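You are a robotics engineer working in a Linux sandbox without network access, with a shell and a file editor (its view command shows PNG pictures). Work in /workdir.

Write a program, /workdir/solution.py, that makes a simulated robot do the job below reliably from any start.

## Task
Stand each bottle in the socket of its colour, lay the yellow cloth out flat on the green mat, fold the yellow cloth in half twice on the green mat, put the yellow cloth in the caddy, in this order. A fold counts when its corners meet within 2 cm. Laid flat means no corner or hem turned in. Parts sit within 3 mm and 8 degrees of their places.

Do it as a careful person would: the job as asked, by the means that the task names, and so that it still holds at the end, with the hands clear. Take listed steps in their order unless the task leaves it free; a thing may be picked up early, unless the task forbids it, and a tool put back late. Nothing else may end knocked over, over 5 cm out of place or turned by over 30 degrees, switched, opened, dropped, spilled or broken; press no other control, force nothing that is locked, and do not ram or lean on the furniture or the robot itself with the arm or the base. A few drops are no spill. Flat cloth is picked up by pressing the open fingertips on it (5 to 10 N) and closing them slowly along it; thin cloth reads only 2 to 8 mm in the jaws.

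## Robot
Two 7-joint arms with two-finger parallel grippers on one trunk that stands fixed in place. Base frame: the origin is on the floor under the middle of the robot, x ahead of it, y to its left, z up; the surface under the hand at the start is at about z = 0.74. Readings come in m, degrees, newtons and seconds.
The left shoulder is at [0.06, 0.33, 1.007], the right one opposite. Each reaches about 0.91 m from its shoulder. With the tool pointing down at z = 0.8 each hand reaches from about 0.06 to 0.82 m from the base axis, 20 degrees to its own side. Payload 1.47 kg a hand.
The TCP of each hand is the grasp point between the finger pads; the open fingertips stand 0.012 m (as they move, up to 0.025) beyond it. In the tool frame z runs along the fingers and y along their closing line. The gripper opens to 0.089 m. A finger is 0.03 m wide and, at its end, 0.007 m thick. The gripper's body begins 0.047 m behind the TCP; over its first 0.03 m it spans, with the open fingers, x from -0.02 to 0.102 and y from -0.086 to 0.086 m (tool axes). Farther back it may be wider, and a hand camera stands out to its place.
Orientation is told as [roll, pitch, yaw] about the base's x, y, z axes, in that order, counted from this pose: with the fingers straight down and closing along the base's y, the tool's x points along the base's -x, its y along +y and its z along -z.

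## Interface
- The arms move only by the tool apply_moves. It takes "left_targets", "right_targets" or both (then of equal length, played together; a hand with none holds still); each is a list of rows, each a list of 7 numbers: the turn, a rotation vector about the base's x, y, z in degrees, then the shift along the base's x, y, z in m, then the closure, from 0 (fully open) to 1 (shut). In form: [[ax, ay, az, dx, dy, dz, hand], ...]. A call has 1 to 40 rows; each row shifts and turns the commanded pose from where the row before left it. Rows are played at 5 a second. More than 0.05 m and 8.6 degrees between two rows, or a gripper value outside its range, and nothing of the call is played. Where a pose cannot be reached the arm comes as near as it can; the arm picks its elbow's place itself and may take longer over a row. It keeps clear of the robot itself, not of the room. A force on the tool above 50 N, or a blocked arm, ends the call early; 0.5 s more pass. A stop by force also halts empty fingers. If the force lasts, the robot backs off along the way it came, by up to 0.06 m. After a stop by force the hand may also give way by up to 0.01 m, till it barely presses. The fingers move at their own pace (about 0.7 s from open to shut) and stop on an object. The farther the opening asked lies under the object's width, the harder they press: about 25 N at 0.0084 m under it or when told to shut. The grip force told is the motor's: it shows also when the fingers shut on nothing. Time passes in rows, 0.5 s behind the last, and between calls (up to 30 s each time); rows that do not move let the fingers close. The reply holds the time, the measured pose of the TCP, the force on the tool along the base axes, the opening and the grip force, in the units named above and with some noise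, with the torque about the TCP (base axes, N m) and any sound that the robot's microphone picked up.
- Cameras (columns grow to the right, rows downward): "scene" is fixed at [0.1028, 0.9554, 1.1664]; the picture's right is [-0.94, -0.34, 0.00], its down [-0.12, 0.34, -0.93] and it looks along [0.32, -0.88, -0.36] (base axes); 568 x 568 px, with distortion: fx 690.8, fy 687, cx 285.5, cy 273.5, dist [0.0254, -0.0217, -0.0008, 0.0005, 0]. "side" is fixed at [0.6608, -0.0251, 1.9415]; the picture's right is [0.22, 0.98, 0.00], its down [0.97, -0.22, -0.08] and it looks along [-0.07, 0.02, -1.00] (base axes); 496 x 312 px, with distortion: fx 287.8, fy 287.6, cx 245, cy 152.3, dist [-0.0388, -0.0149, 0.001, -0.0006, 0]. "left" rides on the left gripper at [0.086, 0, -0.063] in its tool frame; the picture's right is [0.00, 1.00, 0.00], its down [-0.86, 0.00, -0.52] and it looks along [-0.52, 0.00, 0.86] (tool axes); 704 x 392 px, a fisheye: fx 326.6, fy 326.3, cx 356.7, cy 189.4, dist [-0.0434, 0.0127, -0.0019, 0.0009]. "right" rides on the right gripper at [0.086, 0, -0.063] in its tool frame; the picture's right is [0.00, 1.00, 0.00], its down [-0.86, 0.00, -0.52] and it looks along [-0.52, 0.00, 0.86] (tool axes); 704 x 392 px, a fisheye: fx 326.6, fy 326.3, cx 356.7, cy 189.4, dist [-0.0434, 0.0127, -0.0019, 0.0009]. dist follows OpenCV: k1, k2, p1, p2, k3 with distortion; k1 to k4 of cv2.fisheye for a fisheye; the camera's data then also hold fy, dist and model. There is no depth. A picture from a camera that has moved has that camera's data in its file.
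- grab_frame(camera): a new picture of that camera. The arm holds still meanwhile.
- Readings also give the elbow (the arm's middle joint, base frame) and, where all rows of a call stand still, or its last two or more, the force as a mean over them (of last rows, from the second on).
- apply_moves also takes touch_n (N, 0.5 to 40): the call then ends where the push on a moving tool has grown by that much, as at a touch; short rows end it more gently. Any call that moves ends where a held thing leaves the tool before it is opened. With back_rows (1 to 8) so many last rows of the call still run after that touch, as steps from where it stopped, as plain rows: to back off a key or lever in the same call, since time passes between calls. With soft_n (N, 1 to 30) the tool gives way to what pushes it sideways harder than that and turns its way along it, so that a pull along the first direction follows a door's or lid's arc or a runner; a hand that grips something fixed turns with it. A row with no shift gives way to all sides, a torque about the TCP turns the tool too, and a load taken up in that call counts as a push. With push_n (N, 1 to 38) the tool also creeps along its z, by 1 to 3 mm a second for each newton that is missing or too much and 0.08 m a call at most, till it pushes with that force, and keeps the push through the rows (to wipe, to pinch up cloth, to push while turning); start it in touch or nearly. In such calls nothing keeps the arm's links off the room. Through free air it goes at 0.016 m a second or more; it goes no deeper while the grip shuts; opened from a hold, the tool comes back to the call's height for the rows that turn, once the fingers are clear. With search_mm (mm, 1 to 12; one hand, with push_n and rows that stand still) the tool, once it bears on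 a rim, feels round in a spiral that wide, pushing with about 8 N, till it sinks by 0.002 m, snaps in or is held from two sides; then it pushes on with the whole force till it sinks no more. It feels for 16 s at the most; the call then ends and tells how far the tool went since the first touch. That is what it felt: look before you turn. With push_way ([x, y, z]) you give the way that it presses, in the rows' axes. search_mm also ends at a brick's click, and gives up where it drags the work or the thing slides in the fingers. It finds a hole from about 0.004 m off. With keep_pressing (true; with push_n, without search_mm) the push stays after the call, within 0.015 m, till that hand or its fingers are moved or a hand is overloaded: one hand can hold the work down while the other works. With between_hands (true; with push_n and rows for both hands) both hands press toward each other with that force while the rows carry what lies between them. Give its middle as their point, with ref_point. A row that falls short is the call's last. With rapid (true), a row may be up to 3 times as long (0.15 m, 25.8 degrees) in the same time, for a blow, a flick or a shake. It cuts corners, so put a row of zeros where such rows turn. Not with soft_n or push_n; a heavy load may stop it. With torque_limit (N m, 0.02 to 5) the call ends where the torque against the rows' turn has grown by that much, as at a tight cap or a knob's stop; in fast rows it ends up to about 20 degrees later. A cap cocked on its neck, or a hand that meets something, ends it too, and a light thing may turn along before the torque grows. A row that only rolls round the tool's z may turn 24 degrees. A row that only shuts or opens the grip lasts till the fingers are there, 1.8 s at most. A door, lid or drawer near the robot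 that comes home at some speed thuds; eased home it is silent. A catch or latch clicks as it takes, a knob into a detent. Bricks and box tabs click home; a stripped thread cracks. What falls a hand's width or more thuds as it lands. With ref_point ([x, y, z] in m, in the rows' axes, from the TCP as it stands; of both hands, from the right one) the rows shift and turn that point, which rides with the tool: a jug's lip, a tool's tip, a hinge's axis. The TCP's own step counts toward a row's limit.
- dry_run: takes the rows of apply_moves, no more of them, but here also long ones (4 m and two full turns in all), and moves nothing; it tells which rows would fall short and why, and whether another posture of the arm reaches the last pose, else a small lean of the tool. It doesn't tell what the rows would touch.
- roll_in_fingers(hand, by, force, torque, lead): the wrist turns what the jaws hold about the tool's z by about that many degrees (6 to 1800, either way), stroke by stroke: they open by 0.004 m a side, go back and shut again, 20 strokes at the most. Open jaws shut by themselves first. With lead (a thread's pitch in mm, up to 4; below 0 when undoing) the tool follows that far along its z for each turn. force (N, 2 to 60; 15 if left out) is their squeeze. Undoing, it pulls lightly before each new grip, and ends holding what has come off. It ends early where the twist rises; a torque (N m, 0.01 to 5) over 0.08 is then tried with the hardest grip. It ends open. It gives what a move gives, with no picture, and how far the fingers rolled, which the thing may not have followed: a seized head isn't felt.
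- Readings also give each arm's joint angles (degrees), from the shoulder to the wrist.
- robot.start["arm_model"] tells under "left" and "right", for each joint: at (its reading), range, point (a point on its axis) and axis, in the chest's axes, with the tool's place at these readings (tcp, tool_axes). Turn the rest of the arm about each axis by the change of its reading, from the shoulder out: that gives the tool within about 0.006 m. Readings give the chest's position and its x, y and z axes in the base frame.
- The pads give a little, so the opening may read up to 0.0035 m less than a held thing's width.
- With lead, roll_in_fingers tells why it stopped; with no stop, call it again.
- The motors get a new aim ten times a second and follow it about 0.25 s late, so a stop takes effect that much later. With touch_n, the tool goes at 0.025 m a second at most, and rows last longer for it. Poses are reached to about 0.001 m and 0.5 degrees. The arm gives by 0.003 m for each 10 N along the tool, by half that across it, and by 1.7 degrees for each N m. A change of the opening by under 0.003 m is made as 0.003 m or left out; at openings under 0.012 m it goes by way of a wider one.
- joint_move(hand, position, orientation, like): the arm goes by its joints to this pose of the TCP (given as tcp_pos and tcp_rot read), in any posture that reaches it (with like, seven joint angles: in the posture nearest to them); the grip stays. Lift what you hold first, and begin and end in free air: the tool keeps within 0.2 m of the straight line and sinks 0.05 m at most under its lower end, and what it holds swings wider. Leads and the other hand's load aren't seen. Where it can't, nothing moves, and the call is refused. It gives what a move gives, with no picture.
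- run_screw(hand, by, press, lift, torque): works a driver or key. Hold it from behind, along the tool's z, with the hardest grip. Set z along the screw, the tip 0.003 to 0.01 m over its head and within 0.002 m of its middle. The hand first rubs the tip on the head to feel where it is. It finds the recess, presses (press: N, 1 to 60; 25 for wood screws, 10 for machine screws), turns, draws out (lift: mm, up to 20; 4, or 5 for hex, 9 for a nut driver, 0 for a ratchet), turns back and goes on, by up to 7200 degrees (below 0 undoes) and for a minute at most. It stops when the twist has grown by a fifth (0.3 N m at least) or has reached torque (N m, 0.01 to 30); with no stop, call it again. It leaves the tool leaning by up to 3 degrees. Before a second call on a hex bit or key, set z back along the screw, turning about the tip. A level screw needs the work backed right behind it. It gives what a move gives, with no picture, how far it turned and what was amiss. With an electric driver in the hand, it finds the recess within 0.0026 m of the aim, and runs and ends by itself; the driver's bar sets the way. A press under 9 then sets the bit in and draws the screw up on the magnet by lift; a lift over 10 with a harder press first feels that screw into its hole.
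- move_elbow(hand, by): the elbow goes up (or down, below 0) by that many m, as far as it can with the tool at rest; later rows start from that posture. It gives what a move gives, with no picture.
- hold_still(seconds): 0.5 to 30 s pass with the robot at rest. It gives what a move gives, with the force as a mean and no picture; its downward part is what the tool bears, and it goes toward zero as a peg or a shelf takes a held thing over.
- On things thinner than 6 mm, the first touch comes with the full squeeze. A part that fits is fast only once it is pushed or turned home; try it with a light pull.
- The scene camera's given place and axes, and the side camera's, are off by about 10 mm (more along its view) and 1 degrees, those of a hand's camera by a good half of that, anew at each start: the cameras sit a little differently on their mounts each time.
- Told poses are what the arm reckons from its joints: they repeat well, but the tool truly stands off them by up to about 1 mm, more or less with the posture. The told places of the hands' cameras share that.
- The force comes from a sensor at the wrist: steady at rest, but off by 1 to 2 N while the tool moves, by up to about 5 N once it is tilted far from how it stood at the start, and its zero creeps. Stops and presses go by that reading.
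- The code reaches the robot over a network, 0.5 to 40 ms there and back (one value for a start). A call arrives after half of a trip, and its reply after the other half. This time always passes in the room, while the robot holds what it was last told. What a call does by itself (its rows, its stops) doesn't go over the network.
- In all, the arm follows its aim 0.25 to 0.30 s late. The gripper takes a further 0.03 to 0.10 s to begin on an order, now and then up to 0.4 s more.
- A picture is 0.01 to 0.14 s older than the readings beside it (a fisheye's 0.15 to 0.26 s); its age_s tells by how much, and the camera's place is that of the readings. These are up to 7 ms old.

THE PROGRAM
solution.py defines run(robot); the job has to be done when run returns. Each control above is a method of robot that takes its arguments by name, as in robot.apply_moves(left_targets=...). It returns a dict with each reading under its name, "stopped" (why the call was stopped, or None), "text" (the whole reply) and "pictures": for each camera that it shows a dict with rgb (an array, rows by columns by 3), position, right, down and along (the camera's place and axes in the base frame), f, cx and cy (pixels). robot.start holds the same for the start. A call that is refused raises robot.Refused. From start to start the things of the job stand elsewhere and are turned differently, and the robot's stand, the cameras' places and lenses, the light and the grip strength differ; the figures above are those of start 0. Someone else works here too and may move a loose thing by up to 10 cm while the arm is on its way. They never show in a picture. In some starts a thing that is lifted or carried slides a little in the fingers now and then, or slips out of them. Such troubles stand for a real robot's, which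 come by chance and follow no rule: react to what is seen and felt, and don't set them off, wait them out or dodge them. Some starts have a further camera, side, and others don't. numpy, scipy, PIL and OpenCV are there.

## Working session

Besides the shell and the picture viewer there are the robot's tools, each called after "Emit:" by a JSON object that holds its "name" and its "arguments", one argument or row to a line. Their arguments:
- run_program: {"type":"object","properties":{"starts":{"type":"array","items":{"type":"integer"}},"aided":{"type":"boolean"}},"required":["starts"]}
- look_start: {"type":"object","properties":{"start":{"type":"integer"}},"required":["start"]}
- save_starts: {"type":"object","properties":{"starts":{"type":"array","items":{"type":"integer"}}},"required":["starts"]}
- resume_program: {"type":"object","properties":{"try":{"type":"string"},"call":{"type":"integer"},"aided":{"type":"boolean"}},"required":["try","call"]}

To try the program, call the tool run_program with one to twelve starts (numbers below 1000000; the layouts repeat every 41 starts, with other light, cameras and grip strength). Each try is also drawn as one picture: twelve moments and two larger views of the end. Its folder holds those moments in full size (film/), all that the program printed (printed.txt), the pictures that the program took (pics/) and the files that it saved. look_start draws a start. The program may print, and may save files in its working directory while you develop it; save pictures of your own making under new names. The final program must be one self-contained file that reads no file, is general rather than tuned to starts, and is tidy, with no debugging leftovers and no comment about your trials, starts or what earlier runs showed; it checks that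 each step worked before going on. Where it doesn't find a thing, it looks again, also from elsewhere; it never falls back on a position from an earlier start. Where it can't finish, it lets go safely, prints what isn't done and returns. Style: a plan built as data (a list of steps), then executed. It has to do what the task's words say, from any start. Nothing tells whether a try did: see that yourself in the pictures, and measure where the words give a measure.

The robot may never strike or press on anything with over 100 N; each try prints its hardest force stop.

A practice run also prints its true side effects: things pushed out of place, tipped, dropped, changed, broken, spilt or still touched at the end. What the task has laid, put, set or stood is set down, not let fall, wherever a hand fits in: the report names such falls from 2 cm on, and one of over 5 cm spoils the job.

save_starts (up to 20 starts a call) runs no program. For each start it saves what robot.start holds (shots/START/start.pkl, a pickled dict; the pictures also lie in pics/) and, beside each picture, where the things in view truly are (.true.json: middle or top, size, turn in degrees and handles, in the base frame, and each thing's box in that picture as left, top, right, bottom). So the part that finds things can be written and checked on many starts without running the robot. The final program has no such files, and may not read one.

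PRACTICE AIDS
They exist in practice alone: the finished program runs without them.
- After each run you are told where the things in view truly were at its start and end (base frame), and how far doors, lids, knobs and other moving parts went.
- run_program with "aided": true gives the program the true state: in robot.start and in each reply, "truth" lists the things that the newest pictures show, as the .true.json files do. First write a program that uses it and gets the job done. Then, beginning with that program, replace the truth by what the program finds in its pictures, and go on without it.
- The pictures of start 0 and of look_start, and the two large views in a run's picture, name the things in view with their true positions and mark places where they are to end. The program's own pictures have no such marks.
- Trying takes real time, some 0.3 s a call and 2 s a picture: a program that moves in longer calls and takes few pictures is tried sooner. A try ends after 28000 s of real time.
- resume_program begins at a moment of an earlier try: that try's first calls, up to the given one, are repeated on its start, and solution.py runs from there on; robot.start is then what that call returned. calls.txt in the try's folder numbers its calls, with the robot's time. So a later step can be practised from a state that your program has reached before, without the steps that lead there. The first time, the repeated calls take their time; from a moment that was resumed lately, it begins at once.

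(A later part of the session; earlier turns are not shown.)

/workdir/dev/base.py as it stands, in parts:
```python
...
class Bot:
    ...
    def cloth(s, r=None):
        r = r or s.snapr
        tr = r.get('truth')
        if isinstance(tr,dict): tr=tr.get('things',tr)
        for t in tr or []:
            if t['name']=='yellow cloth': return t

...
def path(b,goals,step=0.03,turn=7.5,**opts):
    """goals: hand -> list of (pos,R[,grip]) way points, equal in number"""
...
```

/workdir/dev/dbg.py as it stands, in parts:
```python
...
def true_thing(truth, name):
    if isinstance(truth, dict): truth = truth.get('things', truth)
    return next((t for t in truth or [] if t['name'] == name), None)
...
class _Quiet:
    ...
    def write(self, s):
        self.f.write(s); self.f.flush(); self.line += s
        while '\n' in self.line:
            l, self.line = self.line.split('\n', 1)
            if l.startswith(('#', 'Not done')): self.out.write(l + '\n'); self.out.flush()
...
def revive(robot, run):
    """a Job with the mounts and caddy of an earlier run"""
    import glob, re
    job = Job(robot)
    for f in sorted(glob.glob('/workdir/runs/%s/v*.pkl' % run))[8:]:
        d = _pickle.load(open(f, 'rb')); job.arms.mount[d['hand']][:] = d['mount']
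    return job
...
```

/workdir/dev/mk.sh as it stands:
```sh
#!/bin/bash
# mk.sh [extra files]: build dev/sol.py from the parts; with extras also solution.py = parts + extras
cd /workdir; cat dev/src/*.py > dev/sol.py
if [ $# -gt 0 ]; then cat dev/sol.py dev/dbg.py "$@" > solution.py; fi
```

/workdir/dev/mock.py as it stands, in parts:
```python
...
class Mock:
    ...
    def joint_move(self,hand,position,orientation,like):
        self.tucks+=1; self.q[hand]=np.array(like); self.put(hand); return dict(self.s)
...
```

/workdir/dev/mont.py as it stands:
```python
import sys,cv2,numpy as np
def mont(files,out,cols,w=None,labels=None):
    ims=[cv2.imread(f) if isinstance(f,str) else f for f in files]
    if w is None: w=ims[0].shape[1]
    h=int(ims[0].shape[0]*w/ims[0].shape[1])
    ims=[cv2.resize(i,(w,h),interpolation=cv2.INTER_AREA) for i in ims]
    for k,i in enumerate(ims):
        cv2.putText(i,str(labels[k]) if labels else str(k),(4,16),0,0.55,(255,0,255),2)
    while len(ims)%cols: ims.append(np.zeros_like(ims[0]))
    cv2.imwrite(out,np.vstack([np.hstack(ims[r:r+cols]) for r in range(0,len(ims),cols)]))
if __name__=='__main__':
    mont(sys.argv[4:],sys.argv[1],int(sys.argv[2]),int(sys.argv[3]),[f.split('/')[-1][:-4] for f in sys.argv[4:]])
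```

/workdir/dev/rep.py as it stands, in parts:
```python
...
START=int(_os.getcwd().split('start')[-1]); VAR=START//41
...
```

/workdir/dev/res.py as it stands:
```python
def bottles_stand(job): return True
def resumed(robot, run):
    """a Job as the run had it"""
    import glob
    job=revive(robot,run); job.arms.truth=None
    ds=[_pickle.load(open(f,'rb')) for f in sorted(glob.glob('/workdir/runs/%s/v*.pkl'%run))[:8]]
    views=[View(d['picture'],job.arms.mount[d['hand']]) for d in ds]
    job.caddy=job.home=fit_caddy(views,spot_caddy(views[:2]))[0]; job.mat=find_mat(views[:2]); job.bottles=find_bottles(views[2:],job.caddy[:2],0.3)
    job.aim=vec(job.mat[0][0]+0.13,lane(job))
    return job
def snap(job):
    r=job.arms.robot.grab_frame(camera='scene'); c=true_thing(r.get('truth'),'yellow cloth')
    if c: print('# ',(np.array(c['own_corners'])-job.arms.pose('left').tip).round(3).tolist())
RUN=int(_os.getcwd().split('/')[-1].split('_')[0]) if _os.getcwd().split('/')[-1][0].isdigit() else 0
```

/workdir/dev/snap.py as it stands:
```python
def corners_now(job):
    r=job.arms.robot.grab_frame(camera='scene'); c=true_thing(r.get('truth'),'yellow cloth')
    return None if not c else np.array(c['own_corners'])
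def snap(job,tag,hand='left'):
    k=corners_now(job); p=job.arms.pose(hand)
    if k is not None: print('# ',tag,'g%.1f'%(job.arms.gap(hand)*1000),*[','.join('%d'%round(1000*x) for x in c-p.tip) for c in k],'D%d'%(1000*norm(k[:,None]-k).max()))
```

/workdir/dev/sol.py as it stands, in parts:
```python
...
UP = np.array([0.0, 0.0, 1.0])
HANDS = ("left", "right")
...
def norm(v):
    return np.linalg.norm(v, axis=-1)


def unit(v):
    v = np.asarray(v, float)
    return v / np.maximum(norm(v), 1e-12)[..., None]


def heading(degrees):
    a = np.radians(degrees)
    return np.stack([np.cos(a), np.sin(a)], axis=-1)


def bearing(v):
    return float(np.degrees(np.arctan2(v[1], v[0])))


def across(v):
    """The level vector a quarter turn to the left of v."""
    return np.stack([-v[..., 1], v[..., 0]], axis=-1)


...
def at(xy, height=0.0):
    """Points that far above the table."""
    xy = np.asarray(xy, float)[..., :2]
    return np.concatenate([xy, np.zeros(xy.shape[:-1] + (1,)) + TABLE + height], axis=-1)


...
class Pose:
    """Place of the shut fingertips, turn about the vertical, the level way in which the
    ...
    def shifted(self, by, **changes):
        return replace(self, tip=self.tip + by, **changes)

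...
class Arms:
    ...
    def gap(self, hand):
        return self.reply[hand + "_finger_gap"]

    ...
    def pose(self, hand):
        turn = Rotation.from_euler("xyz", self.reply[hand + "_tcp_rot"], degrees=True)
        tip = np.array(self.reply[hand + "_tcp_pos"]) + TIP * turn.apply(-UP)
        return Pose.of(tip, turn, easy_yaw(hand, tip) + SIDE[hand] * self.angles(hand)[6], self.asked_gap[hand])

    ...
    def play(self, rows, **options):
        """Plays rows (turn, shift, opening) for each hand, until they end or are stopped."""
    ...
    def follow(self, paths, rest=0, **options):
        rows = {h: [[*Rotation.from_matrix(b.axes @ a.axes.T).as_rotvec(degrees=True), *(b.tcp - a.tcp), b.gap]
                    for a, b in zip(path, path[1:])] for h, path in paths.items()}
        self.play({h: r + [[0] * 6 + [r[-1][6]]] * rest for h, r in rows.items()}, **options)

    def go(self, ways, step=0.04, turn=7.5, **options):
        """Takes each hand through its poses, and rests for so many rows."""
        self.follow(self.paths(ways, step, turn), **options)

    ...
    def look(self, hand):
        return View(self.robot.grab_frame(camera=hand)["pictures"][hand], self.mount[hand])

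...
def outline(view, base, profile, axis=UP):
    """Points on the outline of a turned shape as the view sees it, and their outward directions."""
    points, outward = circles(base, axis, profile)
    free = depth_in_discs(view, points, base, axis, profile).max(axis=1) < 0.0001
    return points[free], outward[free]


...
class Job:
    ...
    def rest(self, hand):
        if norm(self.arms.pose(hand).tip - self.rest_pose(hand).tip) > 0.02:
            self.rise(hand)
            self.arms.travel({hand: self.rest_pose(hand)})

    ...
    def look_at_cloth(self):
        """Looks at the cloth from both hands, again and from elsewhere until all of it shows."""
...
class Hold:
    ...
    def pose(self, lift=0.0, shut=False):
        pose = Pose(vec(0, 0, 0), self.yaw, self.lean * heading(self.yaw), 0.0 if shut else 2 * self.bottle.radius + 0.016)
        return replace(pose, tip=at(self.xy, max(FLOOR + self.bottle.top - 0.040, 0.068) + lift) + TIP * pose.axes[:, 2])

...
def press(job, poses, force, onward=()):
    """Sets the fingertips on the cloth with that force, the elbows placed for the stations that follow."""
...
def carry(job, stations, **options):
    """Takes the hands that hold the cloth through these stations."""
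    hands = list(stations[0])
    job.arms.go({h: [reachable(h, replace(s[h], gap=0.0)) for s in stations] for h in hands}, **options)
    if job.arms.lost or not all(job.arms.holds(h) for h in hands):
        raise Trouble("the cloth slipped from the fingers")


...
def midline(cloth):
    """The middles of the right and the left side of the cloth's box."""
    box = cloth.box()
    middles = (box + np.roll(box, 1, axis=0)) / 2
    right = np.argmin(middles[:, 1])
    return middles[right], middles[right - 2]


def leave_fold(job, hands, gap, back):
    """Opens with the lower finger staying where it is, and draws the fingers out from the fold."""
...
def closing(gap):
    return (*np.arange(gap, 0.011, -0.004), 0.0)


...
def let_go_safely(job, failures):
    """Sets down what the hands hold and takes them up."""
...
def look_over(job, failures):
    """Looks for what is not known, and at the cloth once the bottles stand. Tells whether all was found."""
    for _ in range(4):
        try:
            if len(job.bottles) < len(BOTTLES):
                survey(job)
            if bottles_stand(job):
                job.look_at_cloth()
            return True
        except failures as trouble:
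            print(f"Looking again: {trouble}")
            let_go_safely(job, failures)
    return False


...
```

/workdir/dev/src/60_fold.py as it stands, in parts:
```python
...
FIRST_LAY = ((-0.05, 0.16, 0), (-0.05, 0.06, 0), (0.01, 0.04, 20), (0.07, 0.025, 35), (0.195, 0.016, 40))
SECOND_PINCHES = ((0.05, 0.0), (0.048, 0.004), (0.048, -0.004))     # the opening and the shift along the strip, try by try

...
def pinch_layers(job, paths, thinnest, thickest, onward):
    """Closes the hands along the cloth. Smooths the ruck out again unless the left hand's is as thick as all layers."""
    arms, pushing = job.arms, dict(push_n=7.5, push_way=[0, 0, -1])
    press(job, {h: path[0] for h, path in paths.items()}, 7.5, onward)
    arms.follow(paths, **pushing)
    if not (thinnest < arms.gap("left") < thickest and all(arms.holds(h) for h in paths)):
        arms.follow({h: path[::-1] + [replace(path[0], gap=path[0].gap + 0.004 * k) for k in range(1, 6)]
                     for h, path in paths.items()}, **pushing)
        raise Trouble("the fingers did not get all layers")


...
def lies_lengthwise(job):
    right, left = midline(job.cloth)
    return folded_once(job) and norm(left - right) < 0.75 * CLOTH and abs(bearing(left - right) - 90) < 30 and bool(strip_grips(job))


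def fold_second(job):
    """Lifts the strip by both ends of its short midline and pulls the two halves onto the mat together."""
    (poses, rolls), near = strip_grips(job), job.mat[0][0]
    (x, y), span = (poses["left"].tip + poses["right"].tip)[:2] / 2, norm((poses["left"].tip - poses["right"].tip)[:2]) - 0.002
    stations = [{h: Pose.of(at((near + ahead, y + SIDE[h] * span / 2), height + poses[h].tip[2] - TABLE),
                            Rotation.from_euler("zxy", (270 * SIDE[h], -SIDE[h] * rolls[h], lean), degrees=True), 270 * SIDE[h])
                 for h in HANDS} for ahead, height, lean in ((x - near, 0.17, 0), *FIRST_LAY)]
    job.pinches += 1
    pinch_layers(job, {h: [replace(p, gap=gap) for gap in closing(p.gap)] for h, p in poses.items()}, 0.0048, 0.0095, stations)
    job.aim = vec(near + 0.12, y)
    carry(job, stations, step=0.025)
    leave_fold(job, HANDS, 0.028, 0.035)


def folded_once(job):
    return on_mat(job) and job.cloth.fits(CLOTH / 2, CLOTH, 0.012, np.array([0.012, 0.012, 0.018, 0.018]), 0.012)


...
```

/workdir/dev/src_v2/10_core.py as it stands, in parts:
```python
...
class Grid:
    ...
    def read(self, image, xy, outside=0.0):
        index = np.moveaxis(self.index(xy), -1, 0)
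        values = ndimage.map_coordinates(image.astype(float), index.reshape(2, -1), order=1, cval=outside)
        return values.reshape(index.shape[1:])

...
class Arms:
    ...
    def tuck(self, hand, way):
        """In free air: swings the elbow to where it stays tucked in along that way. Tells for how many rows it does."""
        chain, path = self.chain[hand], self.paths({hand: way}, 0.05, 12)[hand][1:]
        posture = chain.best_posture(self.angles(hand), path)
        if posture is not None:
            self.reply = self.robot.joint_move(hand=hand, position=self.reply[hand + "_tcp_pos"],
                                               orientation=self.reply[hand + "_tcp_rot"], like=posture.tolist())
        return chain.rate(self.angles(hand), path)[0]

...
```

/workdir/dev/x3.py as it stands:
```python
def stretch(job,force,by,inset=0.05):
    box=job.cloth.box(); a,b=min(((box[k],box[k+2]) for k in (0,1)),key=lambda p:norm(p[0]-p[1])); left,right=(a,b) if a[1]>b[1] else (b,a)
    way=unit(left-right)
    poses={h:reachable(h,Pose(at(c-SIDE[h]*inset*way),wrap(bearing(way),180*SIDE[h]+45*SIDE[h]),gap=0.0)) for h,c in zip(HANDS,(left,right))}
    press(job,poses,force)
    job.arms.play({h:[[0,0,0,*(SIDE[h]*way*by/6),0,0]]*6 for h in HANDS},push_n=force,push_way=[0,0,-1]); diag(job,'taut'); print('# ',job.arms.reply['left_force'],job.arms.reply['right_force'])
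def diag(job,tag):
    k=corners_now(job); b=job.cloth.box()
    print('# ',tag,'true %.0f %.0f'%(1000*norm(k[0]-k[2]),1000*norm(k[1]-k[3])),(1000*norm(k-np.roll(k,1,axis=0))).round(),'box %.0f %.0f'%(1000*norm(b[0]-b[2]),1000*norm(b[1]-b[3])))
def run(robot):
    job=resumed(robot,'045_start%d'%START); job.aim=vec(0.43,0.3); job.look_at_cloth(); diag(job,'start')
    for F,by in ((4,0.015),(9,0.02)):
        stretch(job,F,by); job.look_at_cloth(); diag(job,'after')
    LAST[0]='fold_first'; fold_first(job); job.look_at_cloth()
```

```bash
cd /workdir/dev; python3 - <<'E'
s=open('src/10_core.py').read()
s=s.replace('''            self.reply = self.robot.joint_move(hand=hand, position=self.reply[hand + "_tcp_pos"],
                                               orientation=self.reply[hand + "_tcp_rot"], like=posture.tolist())
''','''            with suppress(self.robot.Refused):
                self.reply = self.robot.joint_move(hand=hand, position=self.reply[hand + "_tcp_pos"],
                                                   orientation=self.reply[hand + "_tcp_rot"], like=posture.tolist())
''')
open('src/10_core.py','w').write(s)
s=open('src/60_fold.py').read()
s=s.replace("((0.05, 0.0), (0.048, 0.004), (0.048, -0.004))","((0.073, 0.0), (0.07, 0.003), (0.07, -0.003))").replace("0.0048, 0.0095, stations","0.003, 0.0095, stations").replace("gap=path[0].gap + 0.004 * k) for k in range(1, 6)","gap=path[0].gap + 0.004 * k) for k in range(1, 5)")
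open('src/60_fold.py','w').write(s)
s=open('x3.py').read()
s=s.replace("((4,0.015),(9,0.02))","((4,0.011),)")+'''    for _ in range(4):
        f=fold_second if lies_lengthwise(job) else turn_strip; LAST[0]=f.__name__
        try: f(job)
        except Trouble as e: print('# ',e); let_go_safely(job,(Trouble,))
        job.look_at_cloth()
        if not folded_once(job): break
'''
open('x3.py','w').write(s)
E
grep -n Refused mock.py | head -2; ./mk.sh dev/rep.py dev/res.py dev/snap.py dev/x3.py; tail -8 ../runs/089_start44/log.txt | cut -c1-250
```

```text
5:    class Refused(Exception): pass
# look 4 start A1.02 box 309 310 311 313 f5 |0.98 z 2 1 5 1 d 307 309 435 443 t127
#  after true 435 443 [315. 311. 307. 309.] box 433 447
   . tuck left [-47.0, -33.0, 15.0, 133.0, 22.0, 62.0, -41.0] [-52.0, -34.0, 19.0, 133.0, 25.0, 63.0, -43.0] [[-0.0, 0.22, 1.28], [0.05, 0.15, 1.26]] t128.9 r2 
   . tuck right [-71.0, -23.0, 117.0, 88.0, 3.0, 67.0, 50.0] [-72.0, -22.0, 119.0, 88.0, 2.0, 67.0, 50.0] [[0.06, -0.19, 1.27], [0.13, -0.25, 1.3]] t130.2 r2 
   . n21 t135.6 r6 l[0.5237, 0.4413, 0.9415] y332 l[7.0, 0.0] F[-0.1, 0.2, -0.4] g4.8 b[0.16 1.25] p[0.16 1.25] r[0.3617, 0.1764, 0.9418] y-272 l[7.0, -0.0] F[-0.1, -0.4, 0.2] g5.2 b[-0.18  1.28] p[-0.18  1.28] 
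   . tuck left [-98.0, -22.0, 77.0, 122.0, 28.0, 59.0, 117.0] [-101.0, -27.0, 78.0, 122.0, 34.0, 62.0, 113.0] [[0.14, 0.22, 1.27], [0.17, 0.14, 1.23]] t136.8 r2 
   . tuck right [-69.0, -37.0, 114.0, 90.0, 30.0, 70.0, 134.0] [-74.0, -31.0, 124.0, 91.0, 21.0, 68.0, 139.0] [[0.05, -0.15, 1.24], [0.12, -0.2, 1.28]] t137.9 r2 
   . n7 t140.0 r3 l[0.5529, 0.4289, 0.9021] y383 l[2.0, 0.0] F[0.1, -0.1, -0.4] g0.0 b[0.14 1.2 ] p[0.12 1.17] r[0.337, 0.1893, 0.9025] y-303 l[2.0, -0.0] F[0.0, -0.6, 0.2] g0.0 b[-0.17  1.27] p[-0.17  1.27] 
```

Emit:
{"name": "resume_program", "arguments": {
  "try": "runs/045_start44",
  "call": 48,
  "aided": true
}}

```text
start 44: the program ran to its end; ended at 228 s after 74 calls; force stops 0; side effects: none; picture: runs/090_start44/film.png
truly, at the start (base frame, m): bike wash bottle middle [0.318, -0.117, 0.803], turned -110.0 degrees; wet lube bottle middle [0.31, -0.039, 0.799], turned -97.0 degrees; chain cleaner bottle middle [0.32, 0.035, 0.798], turned -84.0 degrees; dry lube bottle middle [0.422, 0.037, 0.799], turned -70.0 degrees; frame polish bottle middle [0.415, -0.035, 0.794], turned -70.0 degrees; tyre sealant bottle middle [0.424, -0.115, 0.801], turned -70.0 degrees; yellow cloth middle [0.466, 0.319, 0.761], its own corners [[0.502, 0.196, 0.743], [0.498, 0.315, 0.741], [0.348, 0.428, 0.741], [0.551, 0.316, 0.746]], 30% lying open; green mat top [0.51, 0.125, 0.74], turned -90.0 degrees; caddy top [0.375, -0.041, 0.744], turned -90.0 degrees; folded red jersey middle [0.405, -0.375, 0.771], turned -89.0 degrees; folded red jersey middle [0.415, -0.371, 0.75], turned -91.0 degrees; care caddy middle [0.41, -0.075, 0.755], turned -90.0 degrees
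truly, at the end (base frame, m): bike wash bottle middle [0.318, -0.117, 0.803], turned -110.0 degrees; wet lube bottle middle [0.31, -0.039, 0.799], turned -97.0 degrees; chain cleaner bottle middle [0.32, 0.035, 0.798], turned -84.0 degrees; dry lube bottle middle [0.422, 0.037, 0.799], turned -70.0 degrees; frame polish bottle middle [0.415, -0.035, 0.794], turned -70.0 degrees; tyre sealant bottle middle [0.424, -0.115, 0.801], turned -70.0 degrees; yellow cloth middle [0.385, 0.282, 0.744], its own corners [[0.313, 0.358, 0.755], [0.318, 0.357, 0.742], [0.295, 0.339, 0.741], [0.313, 0.357, 0.75]], 27% lying open; green mat top [0.51, 0.125, 0.74], turned -90.0 degrees; caddy top [0.375, -0.041, 0.744], turned -90.0 degrees; care caddy middle [0.41, -0.075, 0.755], turned -90.0 degrees; new bearing middle [0.538, 0.613, 0.762], turned -90.0 degrees
# look 2 start A1.01 box 307 311 312 314 f8 |0.97 z 2 1 7 1 d 305 306 424 444 t106
#  start true 444 424 [306. 311. 305. 306.] box 449 431
#  taut true 441 445 [316. 317. 311. 310.] box 449 431
#  [1.0, -1.9, 6.0] [-1.1, 0.5, 3.3]
# look 4 start A1.04 box 311 315 315 316 f6 |0.99 z 2 1 6 1 d 310 311 443 443 t126
#  after true 443 443 [316. 315. 310. 311.] box 442 447
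# look 6 fold_first A0.52 box 157 158 312 316 f5 |0.51 z 10 10 9 4 d 2 7 xy 2 4 t165
# look 8 turn_strip A0.53 box 157 158 316 317 f6 |0.51 z 11 10 9 5 d 2 7 xy 2 3 t191
# pinched 6.3 4.4 from 73
# look 10 fold_second A0.27 box 153 156 161 176 f17 |0.27 z 15 2 1 10 d 30 xy 29 t228
```

```bash
cd /workdir/dev; tail -12 ../runs/090_start44/calls.txt | tr '\n' ';'; cat > x2.py <<'E'
def run(robot):
    job=revive(robot,'045_start44'); arms=job.arms; G=0.073; STOP,LIFT,END={91:(0.017,0.004,0.0),92:(0.033,0.003,0.0),93:(0.017,0.0,0.0075)}.get(RUN,(0.017,0.004,0.0))
    arms.asked_gap={h:G for h in HANDS}; P={h:arms.pose(h) for h in HANDS}
    push=dict(push_n=7.5,push_way=[0,0,-1]); 
    g=[x for x in closing(G)[1:] if x>STOP-0.001]
    for gaps in (g[:2],g[2:5],g[5:]):
        arms.play({h:[[0]*6+[x] for x in gaps] for h in HANDS},**push); arms.look('left')
    if LIFT: arms.play({h:[[0,0,0,0,0,LIFT+0.002,g[-1]]] for h in HANDS}); arms.look('left'); print('# z',arms.pose('left').tip[2])
    arms.play({h:[[0]*6+[x] for x in (*closing(g[-1])[1:-1],END)] for h in HANDS},**({} if LIFT else push)); arms.look('left')
    snap(job,'shut'); print('# ',arms.gap('right'),arms.reply['left_finger_force'])
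    arms.go({h:arms.pose(h).shifted(0.025*UP) for h in HANDS},step=0.01); arms.look('left')
    arms.go({h:arms.pose(h).shifted(0.145*UP) for h in HANDS},step=0.025,rest=3); arms.look('left'); snap(job,'hang'); print('# ',arms.gap('right'))
E
./mk.sh dev/rep.py dev/res.py dev/snap.py dev/x2.py; grep -B6 -A2 pinched ../runs/090_start44/log.txt | sed 's/b\[[^]]*\] p\[[^]]*\]//g' | cut -c1-200
```

```text
111 202.2 s joint_move;112 204.4 s apply_moves;113 205.6 s apply_moves;114 206.8 s apply_moves;115 211.4 s apply_moves;116 220.2 s apply_moves;117 221.2 s apply_moves;118 222.8 s apply_moves;119 224.1 s apply_moves;120 228.1 s apply_moves;121 228.1 s grab_frame;122 228.2 s grab_frame;   . tuck left [-112.0, 39.0, 115.0, 141.0, -35.0, 62.0, 113.0] [-101.0, 57.0, 110.0, 139.0, -50.0, 75.0, 125.0] [[0.06, 0.57, 1.18], [0.04, 0.52, 1.26]] t200.7 r2 
   . tuck right [36.0, 35.0, 26.0, 84.0, -12.0, 56.0, 156.0] [54.0, 32.0, 2.0, 84.0, 5.0, 55.0, 147.0] [[0.18, -0.17, 1.23], [0.26, -0.22, 1.23]] t202.2 r2 
   . n4 t204.4 r4 l[0.4248, 0.3316, 0.7549] y266 l[-0.0, -4.0] F[0.1, -0.3, -0.1] g73.3  r[0.4185, 0.2237, 0.7569] y-274 l[1.0, 10.0] F[0.1, -0.2, 0.1] g73.3  
   . n3 t205.6 r2 l[0.4253, 0.3323, 0.7434] y266 l[-0.0, -4.0] F[0.1, -0.1, -0.2] g73.3  r[0.4171, 0.2237, 0.745] y-274 l[1.0, 10.0] F[0.0, 0.0, 0.2] g73.3  
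   . n3 t206.8 r4 l[0.4257, 0.3319, 0.7364] y266 l[-0.0, -4.0] F[-0.5, 0.0, 2.4] g73.3  r[0.4179, 0.2242, 0.7381] y-274 l[1.0, 10.0] F[-0.2, -0.3, 3.0] g73.3  
   . n16 t211.4 r28 l[0.4281, 0.3315, 0.7473] y267 l[0.0, -4.0] F[1.2, -0.6, 9.7] g6.3  r[0.4181, 0.2262, 0.7447] y-274 l[1.0, 10.0] F[-1.0, -0.3, 7.7] g4.4  
# pinched 6.3 4.4 from 73
   . n34 t220.2 r63 l[0.4375, 0.3298, 0.7526] y271 l[-40.0, -4.0] F[-0.3, -3.2, 1.3] g4.1  r[0.4389, 0.2221, 0.7523] y-274 l[-34.0, 19.0] F[-0.1, 4.2, -1.0] g4.4  
   . n2 t221.2 r6 l[0.4261, 0.3312, 0.7617] y271 l[-40.0, -4.0] F[-0.1, 0.0, -0.4] g28.1  r[0.4283, 0.2213, 0.7605] y-274 l[-34.0, 20.0] F[0.4, 0.3, -0.5] g28.5  
```

Emit:
{"name": "resume_program", "arguments": {
  "try": "runs/090_start44",
  "call": 114,
  "aided": true
}}

```text
start 44: the program ran to its end; ended at 225 s after 16 calls; force stops 0; side effects: care cloth is still touched; picture: runs/091_start44/film.png
truly, at the start (base frame, m): bike wash bottle middle [0.318, -0.117, 0.803], turned -110.0 degrees; wet lube bottle middle [0.31, -0.039, 0.799], turned -97.0 degrees; chain cleaner bottle middle [0.32, 0.035, 0.798], turned -84.0 degrees; dry lube bottle middle [0.422, 0.037, 0.799], turned -70.0 degrees; frame polish bottle middle [0.415, -0.035, 0.794], turned -70.0 degrees; tyre sealant bottle middle [0.424, -0.115, 0.801], turned -70.0 degrees; yellow cloth middle [0.466, 0.319, 0.761], its own corners [[0.502, 0.196, 0.743], [0.498, 0.315, 0.741], [0.348, 0.428, 0.741], [0.551, 0.316, 0.746]], 30% lying open; green mat top [0.51, 0.125, 0.74], turned -90.0 degrees; caddy top [0.375, -0.041, 0.744], turned -90.0 degrees; folded red jersey middle [0.405, -0.375, 0.771], turned -89.0 degrees; folded red jersey middle [0.415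, -0.371, 0.75], turned -91.0 degrees; care caddy middle [0.41, -0.075, 0.755], turned -90.0 degrees
truly, at the end (base frame, m): bike wash bottle middle [0.318, -0.117, 0.803], turned -110.0 degrees; wet lube bottle middle [0.31, -0.039, 0.799], turned -97.0 degrees; chain cleaner bottle middle [0.32, 0.035, 0.798], turned -84.0 degrees; dry lube bottle middle [0.422, 0.037, 0.799], turned -70.0 degrees; frame polish bottle middle [0.415, -0.035, 0.794], turned -70.0 degrees; tyre sealant bottle middle [0.424, -0.115, 0.801], turned -70.0 degrees; yellow cloth middle [0.422, 0.283, 0.859], its own corners [[0.418, 0.367, 0.795], [0.434, 0.357, 0.794], [0.429, 0.33, 0.761], [0.417, 0.355, 0.793]], 7% lying open; green mat top [0.51, 0.125, 0.74], turned -90.0 degrees; caddy top [0.375, -0.041, 0.744], turned -90.0 degrees; red junior jersey middle [0.723, 0.349, 0.772], its own corners (two of the hem, then the upper outer ends) [[0.644, 0.345, 0.741], [0.716, 0.353, 0.741], [0.772, 0.251, 0.741], [0.668, 0.426, 0.741]], the middle of its top edge [0.807, 0.327, 0.745], 21% lying open; new bearing middle [0.538, 0.613, 0.762], turned -90.0 degrees; care caddy middle [0.41, -0.075, 0.755], turned -90.0 degrees; scrap tin middle [0.625, 0.575, 0.754], turned -90.0 degrees; short black stem middle [0.73, 0.623, 0.778], turned 0.0 degrees
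# z 0.7462608987435044
#  shut g4.1 -125,36,3 127,7,-5 140,-1,1 -122,35,-3 D267
#  0.0044 27.8
#  hang g3.7 -7,35,-122 9,25,-123 4,-2,-156 -8,23,-124 D51
#  0.0044
```

Emit:
{"name": "resume_program", "arguments": {
  "try": "runs/090_start44",
  "call": 114,
  "aided": true
}}

```text
start 44: the program ran to its end; ended at 243 s after 16 calls; force stops 0; side effects: care cloth is still touched; picture: runs/092_start44/film.png
truly, at the start (base frame, m): bike wash bottle middle [0.318, -0.117, 0.803], turned -110.0 degrees; wet lube bottle middle [0.31, -0.039, 0.799], turned -97.0 degrees; chain cleaner bottle middle [0.32, 0.035, 0.798], turned -84.0 degrees; dry lube bottle middle [0.422, 0.037, 0.799], turned -70.0 degrees; frame polish bottle middle [0.415, -0.035, 0.794], turned -70.0 degrees; tyre sealant bottle middle [0.424, -0.115, 0.801], turned -70.0 degrees; yellow cloth middle [0.466, 0.319, 0.761], its own corners [[0.502, 0.196, 0.743], [0.498, 0.315, 0.741], [0.348, 0.428, 0.741], [0.551, 0.316, 0.746]], 30% lying open; green mat top [0.51, 0.125, 0.74], turned -90.0 degrees; caddy top [0.375, -0.041, 0.744], turned -90.0 degrees; folded red jersey middle [0.405, -0.375, 0.771], turned -89.0 degrees; folded red jersey middle [0.415, -0.371, 0.75], turned -91.0 degrees; care caddy middle [0.41, -0.075, 0.755], turned -90.0 degrees
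truly, at the end (base frame, m): bike wash bottle middle [0.318, -0.117, 0.803], turned -110.0 degrees; wet lube bottle middle [0.31, -0.039, 0.799], turned -97.0 degrees; chain cleaner bottle middle [0.32, 0.035, 0.798], turned -84.0 degrees; dry lube bottle middle [0.422, 0.037, 0.799], turned -70.0 degrees; frame polish bottle middle [0.415, -0.035, 0.794], turned -70.0 degrees; tyre sealant bottle middle [0.424, -0.115, 0.801], turned -70.0 degrees; yellow cloth middle [0.423, 0.283, 0.858], its own corners [[0.406, 0.364, 0.791], [0.427, 0.352, 0.788], [0.43, 0.329, 0.762], [0.41, 0.357, 0.793]], 7% lying open; green mat top [0.51, 0.125, 0.74], turned -90.0 degrees; caddy top [0.375, -0.041, 0.744], turned -90.0 degrees; red junior jersey middle [0.723, 0.349, 0.772], its own corners (two of the hem, then the upper outer ends) [[0.644, 0.345, 0.741], [0.716, 0.353, 0.741], [0.772, 0.251, 0.741], [0.668, 0.426, 0.741]], the middle of its top edge [0.807, 0.327, 0.745], 21% lying open; new bearing middle [0.538, 0.613, 0.762], turned -90.0 degrees; care caddy middle [0.41, -0.075, 0.755], turned -90.0 degrees; scrap tin middle [0.625, 0.575, 0.754], turned -90.0 degrees; short black stem middle [0.73, 0.623, 0.778], turned 0.0 degrees
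# z 0.7447578930291099
#  shut g6.7 -127,33,5 130,7,-2 140,0,3 -125,32,-1 D269
#  0.0044 11.7
#  hang g4.8 -19,32,-123 1,20,-126 4,-3,-152 -16,25,-121 D50
#  0.0044
```

```bash
cd /workdir/dev; cat > hands.py <<'E'
import glob,cv2,sys,numpy as np
from mont import mont
ims=[]
for r in sys.argv[1:]:
    fs=[f for f in sorted(glob.glob('/workdir/runs/%s/pics/*left.png'%r))][-7:][:6]
    ims+=[cv2.resize(cv2.imread(f)[180:340,277:437],None,fx=1.7,fy=1.7,interpolation=cv2.INTER_CUBIC) for f in fs]
mont(ims,'m1.png',6)
E
python3 hands.py 091_start44 092_start44
```

```text
(no output)
```

View /workdir/dev/m1.png

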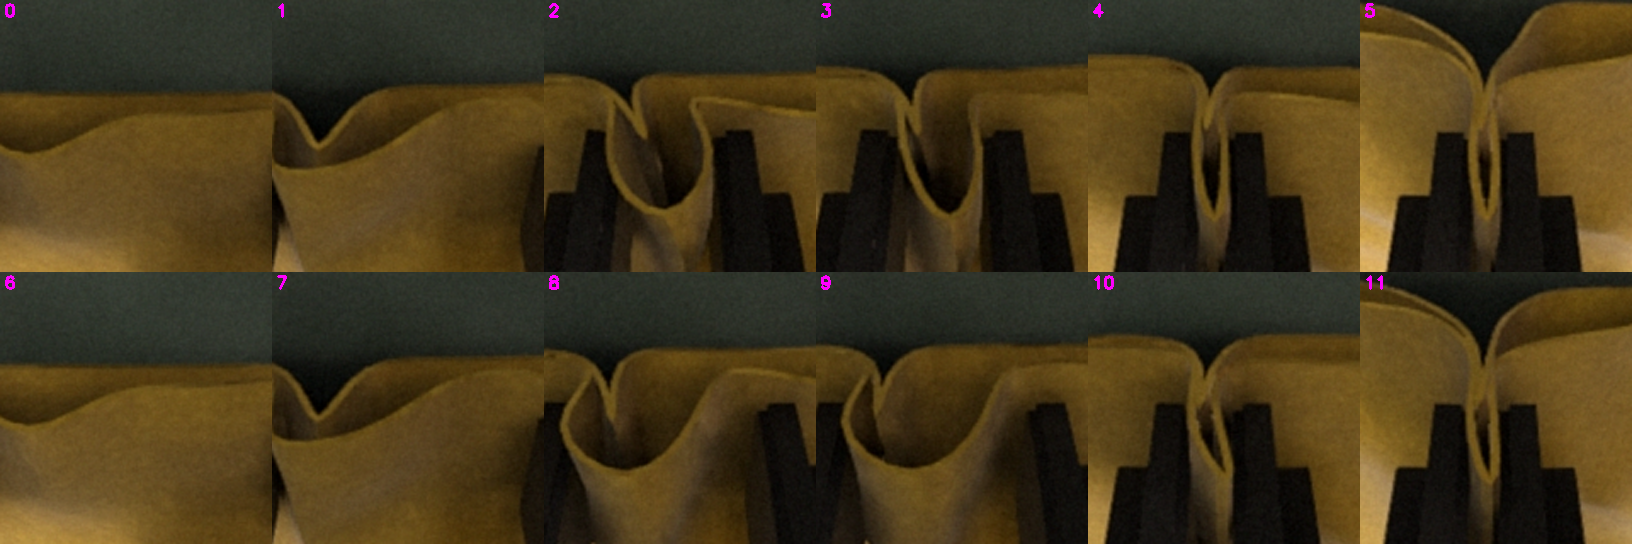

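```bash
cd /workdir/dev; cat > x2.py <<'E'
def run(robot):
    job=revive(robot,'045_start44'); arms=job.arms
    arms.asked_gap={h:0.073 for h in HANDS}; P={h:replace(arms.pose(h),tip=at(arms.pose(h).tip)) for h in HANDS}
    push=dict(push_n=7.5,push_way=[0,0,-1])
    def down(G):
        arms.go({h:[p.shifted(0.012*UP,gap=None),p.shifted(0.012*UP,gap=G)] for h,p in P.items()},rest=1)
        arms.go({h:p.shifted(0.003*UP,gap=G) for h,p in P.items()},step=0.004,touch_n=3)
        arms.play({h:[[0]*6+[G]]*3 for h in HANDS},**push)
    def run_gaps(g): arms.play({h:[[0]*6+[x] for x in g] for h in HANDS},**push); arms.look('left'); print('# ',arms.gap('left'),arms.gap('right'))
    down(0.05)
    if RUN==93:
        run_gaps(closing(0.046)); run_gaps(np.arange(0.016,0.073,0.004)); g=closing(0.068)
    else:
        run_gaps(np.arange(0.046,0.02,-0.004)); down(0.048); arms.look('left'); g=closing(0.044)
    run_gaps(g[:3]); run_gaps(g[3:-2]); run_gaps(g[-2:])
    snap(job,'shut')
    arms.go({h:arms.pose(h).shifted(0.025*UP) for h in HANDS},step=0.01); arms.look('left')
    arms.go({h:arms.pose(h).shifted(0.145*UP) for h in HANDS},step=0.025,rest=3); arms.look('left'); snap(job,'hang'); print('# ',arms.gap('right'))
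E
./mk.sh dev/rep.py dev/res.py dev/snap.py dev/x2.py
```

```text
(no output)
```

Emit:
{"name": "resume_program", "arguments": {
  "try": "runs/090_start44",
  "call": 114,
  "aided": true
}}

```text
start 44: the program ran to its end; ended at 240 s after 19 calls; force stops 0; side effects: care cloth is still touched; picture: runs/093_start44/film.png
truly, at the start (base frame, m): bike wash bottle middle [0.318, -0.117, 0.803], turned -110.0 degrees; wet lube bottle middle [0.31, -0.039, 0.799], turned -97.0 degrees; chain cleaner bottle middle [0.32, 0.035, 0.798], turned -84.0 degrees; dry lube bottle middle [0.422, 0.037, 0.799], turned -70.0 degrees; frame polish bottle middle [0.415, -0.035, 0.794], turned -70.0 degrees; tyre sealant bottle middle [0.424, -0.115, 0.801], turned -70.0 degrees; yellow cloth middle [0.466, 0.319, 0.761], its own corners [[0.502, 0.196, 0.743], [0.498, 0.315, 0.741], [0.348, 0.428, 0.741], [0.551, 0.316, 0.746]], 30% lying open; green mat top [0.51, 0.125, 0.74], turned -90.0 degrees; caddy top [0.375, -0.041, 0.744], turned -90.0 degrees; folded red jersey middle [0.405, -0.375, 0.771], turned -89.0 degrees; folded red jersey middle [0.415, -0.371, 0.75], turned -91.0 degrees; care caddy middle [0.41, -0.075, 0.755], turned -90.0 degrees
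truly, at the end (base frame, m): bike wash bottle middle [0.318, -0.117, 0.803], turned -110.0 degrees; wet lube bottle middle [0.31, -0.039, 0.799], turned -97.0 degrees; chain cleaner bottle middle [0.32, 0.035, 0.798], turned -84.0 degrees; dry lube bottle middle [0.422, 0.037, 0.799], turned -70.0 degrees; frame polish bottle middle [0.415, -0.035, 0.794], turned -70.0 degrees; tyre sealant bottle middle [0.424, -0.115, 0.801], turned -70.0 degrees; yellow cloth middle [0.422, 0.29, 0.85], its own corners [[0.417, 0.373, 0.792], [0.438, 0.365, 0.789], [0.434, 0.359, 0.768], [0.42, 0.362, 0.788]], 8% lying open; green mat top [0.51, 0.125, 0.74], turned -90.0 degrees; caddy top [0.375, -0.041, 0.744], turned -90.0 degrees; red junior jersey middle [0.723, 0.349, 0.772], its own corners (two of the hem, then the upper outer ends) [[0.644, 0.345, 0.741], [0.716, 0.353, 0.741], [0.772, 0.251, 0.741], [0.668, 0.426, 0.741]], the middle of its top edge [0.807, 0.327, 0.745], 21% lying open; care caddy middle [0.41, -0.075, 0.755], turned -90.0 degrees; new bearing middle [0.538, 0.613, 0.762], turned -90.0 degrees; scrap tin middle [0.625, 0.575, 0.754], turned -90.0 degrees; short black stem middle [0.73, 0.623, 0.778], turned 0.0 degrees
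#  0.0022 0.0067
#  0.0725 0.0733
#  0.0599 0.0596
#  0.0159 0.0155
#  0.0041 0.0052
#  shut g4.1 -122,38,8 128,11,4 135,8,5 -121,36,2 D258
#  hang g4.1 -8,42,-118 12,34,-121 8,28,-142 -6,31,-122 D32
#  0.0048
```

Emit:
{"name": "resume_program", "arguments": {
  "try": "runs/090_start44",
  "call": 114,
  "aided": true
}}

```text
start 44: the program ran to its end; ended at 230 s after 21 calls; force stops 0; side effects: care cloth is still touched; picture: runs/094_start44/film.png
truly, at the start (base frame, m): bike wash bottle middle [0.318, -0.117, 0.803], turned -110.0 degrees; wet lube bottle middle [0.31, -0.039, 0.799], turned -97.0 degrees; chain cleaner bottle middle [0.32, 0.035, 0.798], turned -84.0 degrees; dry lube bottle middle [0.422, 0.037, 0.799], turned -70.0 degrees; frame polish bottle middle [0.415, -0.035, 0.794], turned -70.0 degrees; tyre sealant bottle middle [0.424, -0.115, 0.801], turned -70.0 degrees; yellow cloth middle [0.466, 0.319, 0.761], its own corners [[0.502, 0.196, 0.743], [0.498, 0.315, 0.741], [0.348, 0.428, 0.741], [0.551, 0.316, 0.746]], 30% lying open; green mat top [0.51, 0.125, 0.74], turned -90.0 degrees; caddy top [0.375, -0.041, 0.744], turned -90.0 degrees; folded red jersey middle [0.405, -0.375, 0.771], turned -89.0 degrees; folded red jersey middle [0.415, -0.371, 0.75], turned -91.0 degrees; care caddy middle [0.41, -0.075, 0.755], turned -90.0 degrees
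truly, at the end (base frame, m): bike wash bottle middle [0.318, -0.117, 0.803], turned -110.0 degrees; wet lube bottle middle [0.31, -0.039, 0.799], turned -97.0 degrees; chain cleaner bottle middle [0.32, 0.035, 0.798], turned -84.0 degrees; dry lube bottle middle [0.422, 0.037, 0.799], turned -70.0 degrees; frame polish bottle middle [0.415, -0.035, 0.794], turned -70.0 degrees; tyre sealant bottle middle [0.424, -0.115, 0.801], turned -70.0 degrees; yellow cloth middle [0.422, 0.281, 0.853], its own corners [[0.409, 0.363, 0.787], [0.428, 0.357, 0.79], [0.427, 0.345, 0.768], [0.408, 0.345, 0.774]], 6% lying open; green mat top [0.51, 0.125, 0.74], turned -90.0 degrees; caddy top [0.375, -0.041, 0.744], turned -90.0 degrees; red junior jersey middle [0.723, 0.349, 0.772], its own corners (two of the hem, then the upper outer ends) [[0.644, 0.345, 0.741], [0.716, 0.353, 0.741], [0.772, 0.251, 0.741], [0.668, 0.426, 0.741]], the middle of its top edge [0.807, 0.327, 0.745], 21% lying open; new bearing middle [0.538, 0.613, 0.762], turned -90.0 degrees; care caddy middle [0.41, -0.075, 0.755], turned -90.0 degrees; scrap tin middle [0.625, 0.575, 0.754], turned -90.0 degrees; short black stem middle [0.73, 0.623, 0.778], turned 0.0 degrees
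#  0.0215 0.0215
#  0.0355 0.0359
#  0.0155 0.0148
#  0.0044 0.0044
#  shut g4.4 -123,33,6 125,14,2 134,8,5 -126,30,1 D260
#  hang g4.1 -17,31,-123 2,25,-120 1,13,-142 -18,13,-136 D31
#  0.0044
```

```bash
cd /workdir/dev; python3 hands.py 093_start44 094_start44
```

```text
(no output)
```

View /workdir/dev/m1.png

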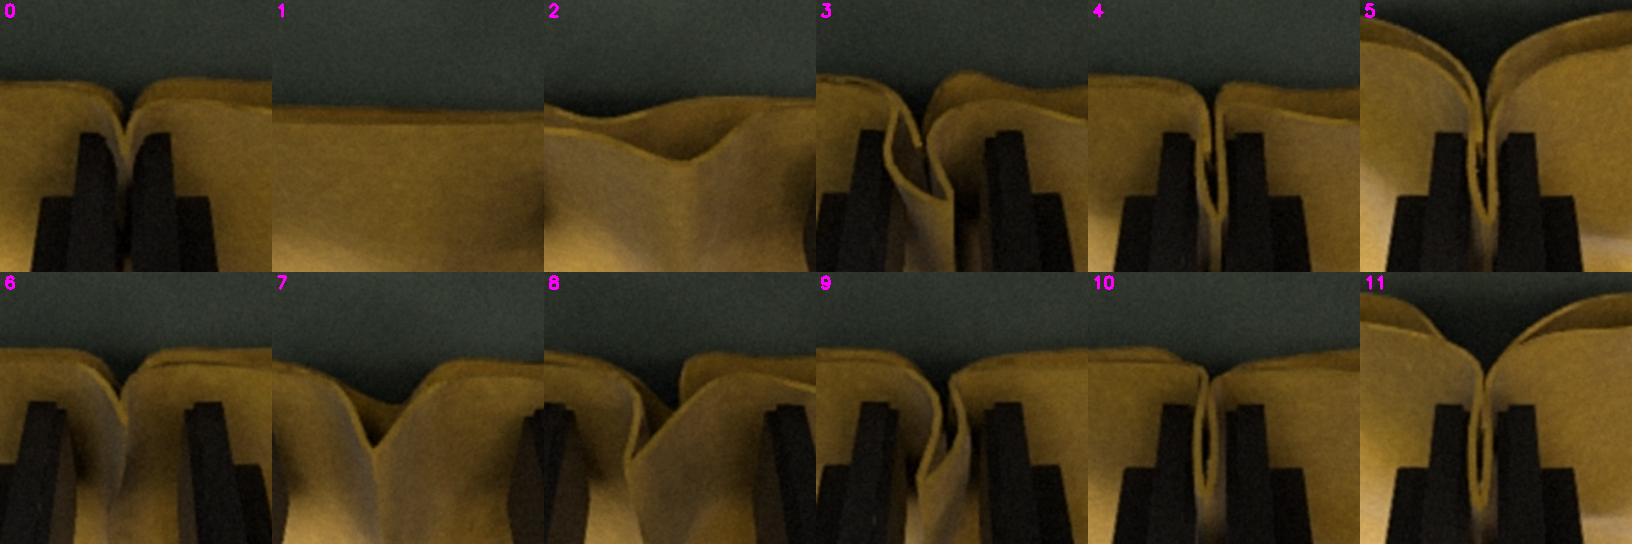

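```bash
cd /workdir/dev; grep grab ../runs/090_start44/calls.txt | tail -8 | tr '\n' ';'; cat ../runs/074_start83/printed.txt | cut -c1-170; cat w3.py; cat > x4.py <<'E'
def scoop_path(job,edge,inward,bite,beyond,t,yaw):
    aside=abs((job.cloth.outline-edge)@across(inward))
    edge=edge+inward*((job.cloth.outline[aside<0.02]-edge)@inward).min()
    return [Pose(at(edge+(bite-gap/2)*inward,t/2),yaw,inward*np.degrees(t/max(gap+0.007,0.017)),gap) for gap in closing(bite+beyond)]
def swing(fold, way, length, yaw, lean, floor=0.0):
    stations = []
    for angle, share in ((90, 0.0), (70, 0.33), (45, 0.7), (25, 1.0), (12, 1.0)):
        along, height = length * heading(angle) * (0.485 + 0.5 / heading(angle).sum())
        stations.append(Pose(at(fold + along * way, floor + height + 0.002), yaw, -share * lean * way))
    return [{"left": pose} for pose in (*stations, Pose(at(fold + length * way, floor + 0.011), yaw, -lean * way))]
def fold_c(job,bite,off):
    right,left=midline(job.cloth); way=unit(left-right); right,left=right+off*across(way),left+off*across(way)
    middle,length=(left+right)/2,norm(left-right)/2-bite; yaw=bearing(way)+90
    st=swing(middle,-way,length,yaw,20)[-3:0:-1]+swing(middle,way,length,yaw,45)
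    path=scoop_path(job,right,way,bite,0.006,0.002,yaw); job.rest('right'); arms=job.arms
    press(job,{'left':path[0]},10,st); arms.follow({'left':path},push_n=10,push_way=[0,0,-1]); arms.look('left')
    job.aim=(middle+left)/2
    carry(job,st[:5],step=0.015); snap(job,'up'); arms.look('left'); carry(job,st[5:],step=0.015); snap(job,'down'); arms.look('left')
    leave_fold(job,['left'],0.024,0.045)
def run(robot):
    job=resumed(robot,'045_start%d'%START); job.look_at_cloth(); LAST[0]='fold_second'
    fold_c(job,*{95:(0.037,0.0),96:(0.05,0.0),97:(0.05,0.03)}.get(RUN,(0.05,0))); job.look_at_cloth()
    print('# ',(1000*(np.array(true_thing(job.arms.truth,'yellow cloth')['own_corners'])-(0,0,.74))).round().tolist())
E
./mk.sh dev/rep.py dev/res.py dev/snap.py dev/x4.py
```

```text
69 126.8 s grab_frame;70 127.1 s grab_frame;90 165.4 s grab_frame;91 165.5 s grab_frame;104 191.4 s grab_frame;105 191.5 s grab_frame;121 228.1 s grab_frame;122 228.2 s grab_frame;# look 2 start A0.53 |0.50 z 8 8 9 1 t153
# L 0.317 w 0.159 u -90 slack [np.float64(0.13)]
#  pressed g44.7 -79,-304,9 -74,8,9 -76,12,10 -78,-300,2 D316
# M [-0.05, 0.12, 0.05] [-4.9, -1.4, 14.2]
#  shut g7.5 -82,-284,6 -64,27,5 -64,33,1 -81,-280,-1 D317
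# gaps [0.0075]
#  up g7.5 -75,-223,-61 -62,28,-7 -56,34,-13 -75,-218,-68 D262
#  top g7.3 -79,-157,-115 -61,26,-3 -63,29,-5 -78,-152,-122 D216
#  laid g6.5 -78,-34,-2 -67,12,17 -66,21,20 -78,-30,-10 D60
#  left g23.5 -78,0,-94 -71,-1,-89 -74,6,-91 -78,5,-99 D13
# look 6 fold_second A0.27 box 157 158 161 161 f5 |0.26 z 6 11 9 1 d 14 xy 9 t182
def strip_ends(cloth,way):
    """the end toward way and the other: (middle, middle), width"""
    box=cloth.box(); mids=(box+np.roll(box,1,axis=0))/2; lens=norm(box-np.roll(box,1,axis=0))
    ks=np.argsort(lens)[:2]; k=ks[np.argmax(mids[ks]@way)]
    return mids[k],mids[k-2],lens[k]
def classic(job,way,hands,gap=0.044,beyond=0.008,t=0.004,end_lean=45,bulge=0.5,over=0.0,force=7.5,cap=20):
    """hands: {hand:(offset to the left of the base axes, roll, yaw near)}"""
    arms=job.arms; a0,b0,w=strip_ends(job.cloth,way); u=unit(b0-a0); L=norm(b0-a0); v=across(u); v=v*np.sign(v@vec(0.3,1)); a=gap-beyond
    def P(h,s,z,lean,g=0.0):
        off,roll,yaw=hands[h]; yaw=wrap(bearing(u)+90,yaw) if abs(wrap(bearing(u)+90-yaw))<90 else wrap(bearing(u)-90,yaw)
        turn=tilt(lean*u)*tilt(-np.sign(off)*roll*v)*Rotation.from_euler('z',yaw,degrees=True)
        return Pose.of(at(a0+s*u+off*v,z+0.015*np.sin(np.radians(roll))),turn,yaw,g)
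    def G(h,g): return P(h,a-g/2,t/2,min(np.degrees(np.arcsin(min(t/max(g,1e-3),1))),cap),g)
    R=L/2-a; st=[]
    for ang,lean in ((20,20),(45,15),(70,5),(90,0),(110,-15),(135,-0.7*end_lean),(155,-end_lean),(168,-end_lean)):
        c,s=heading(ang); r=R*(bulge*0.97+(1-bulge)/(abs(c)+s))
        st.append({h:P(h,L/2-r*c+over*ang/180,r*s+0.002,lean) for h in hands})
    st.append({h:P(h,L-a+over,0.011,-end_lean) for h in hands})
    if len(hands)==1: job.rest(OTHER[next(iter(hands))])
    else: print('# clear %.3f'%clearance(G('left',gap),gripper_points(G('right',gap))))
    print('# L %.3f w %.3f u %d slack'%(L,w,bearing(u)),[round(min(slack(h,s[h]) for s in st+[{h:G(h,gap)}]),3) for h in hands])
    press(job,{h:G(h,gap) for h in hands},force,st); snap(job,'pressed'); arms.look('left'); print('# M',arms.reply['left_moment'],arms.reply['left_force'])
    arms.follow({h:[G(h,g) for g in (*np.arange(gap,0.011,-0.004),0.0)] for h in hands},push_n=force,push_way=[0,0,-1]); snap(job,'shut'); arms.look('left')
    print('# gaps',[arms.gap(h) for h in hands])
    carry(job,st[:2],step=0.015); snap(job,'up')
    carry(job,st[2:4],step=0.015); snap(job,'top')
    carry(job,st[4:],step=0.015); snap(job,'laid'); job.aim=a0+0.75*L*u
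    leave_fold(job,list(hands),0.024,0.045); snap(job,'left')
def swing(job,hand='left'):
    pass
def run(robot):
    job=resumed(robot,'045_start%d'%START)
    if robot.start['time_s']>170: job.aim=vec(0.47,0.26)
    job.look_at_cloth(); LAST[0]='fold_second'
    if robot.start['time_s']>170: classic(job,vec(1,0),{'left':(0.06,8,270),'right':(-0.06,8,-270)})
    else: classic(job,vec(0,1),{'left':(0.0,0,180)},gap=0.044,t=0.002,cap=12,force=10)
    job.look_at_cloth()
```

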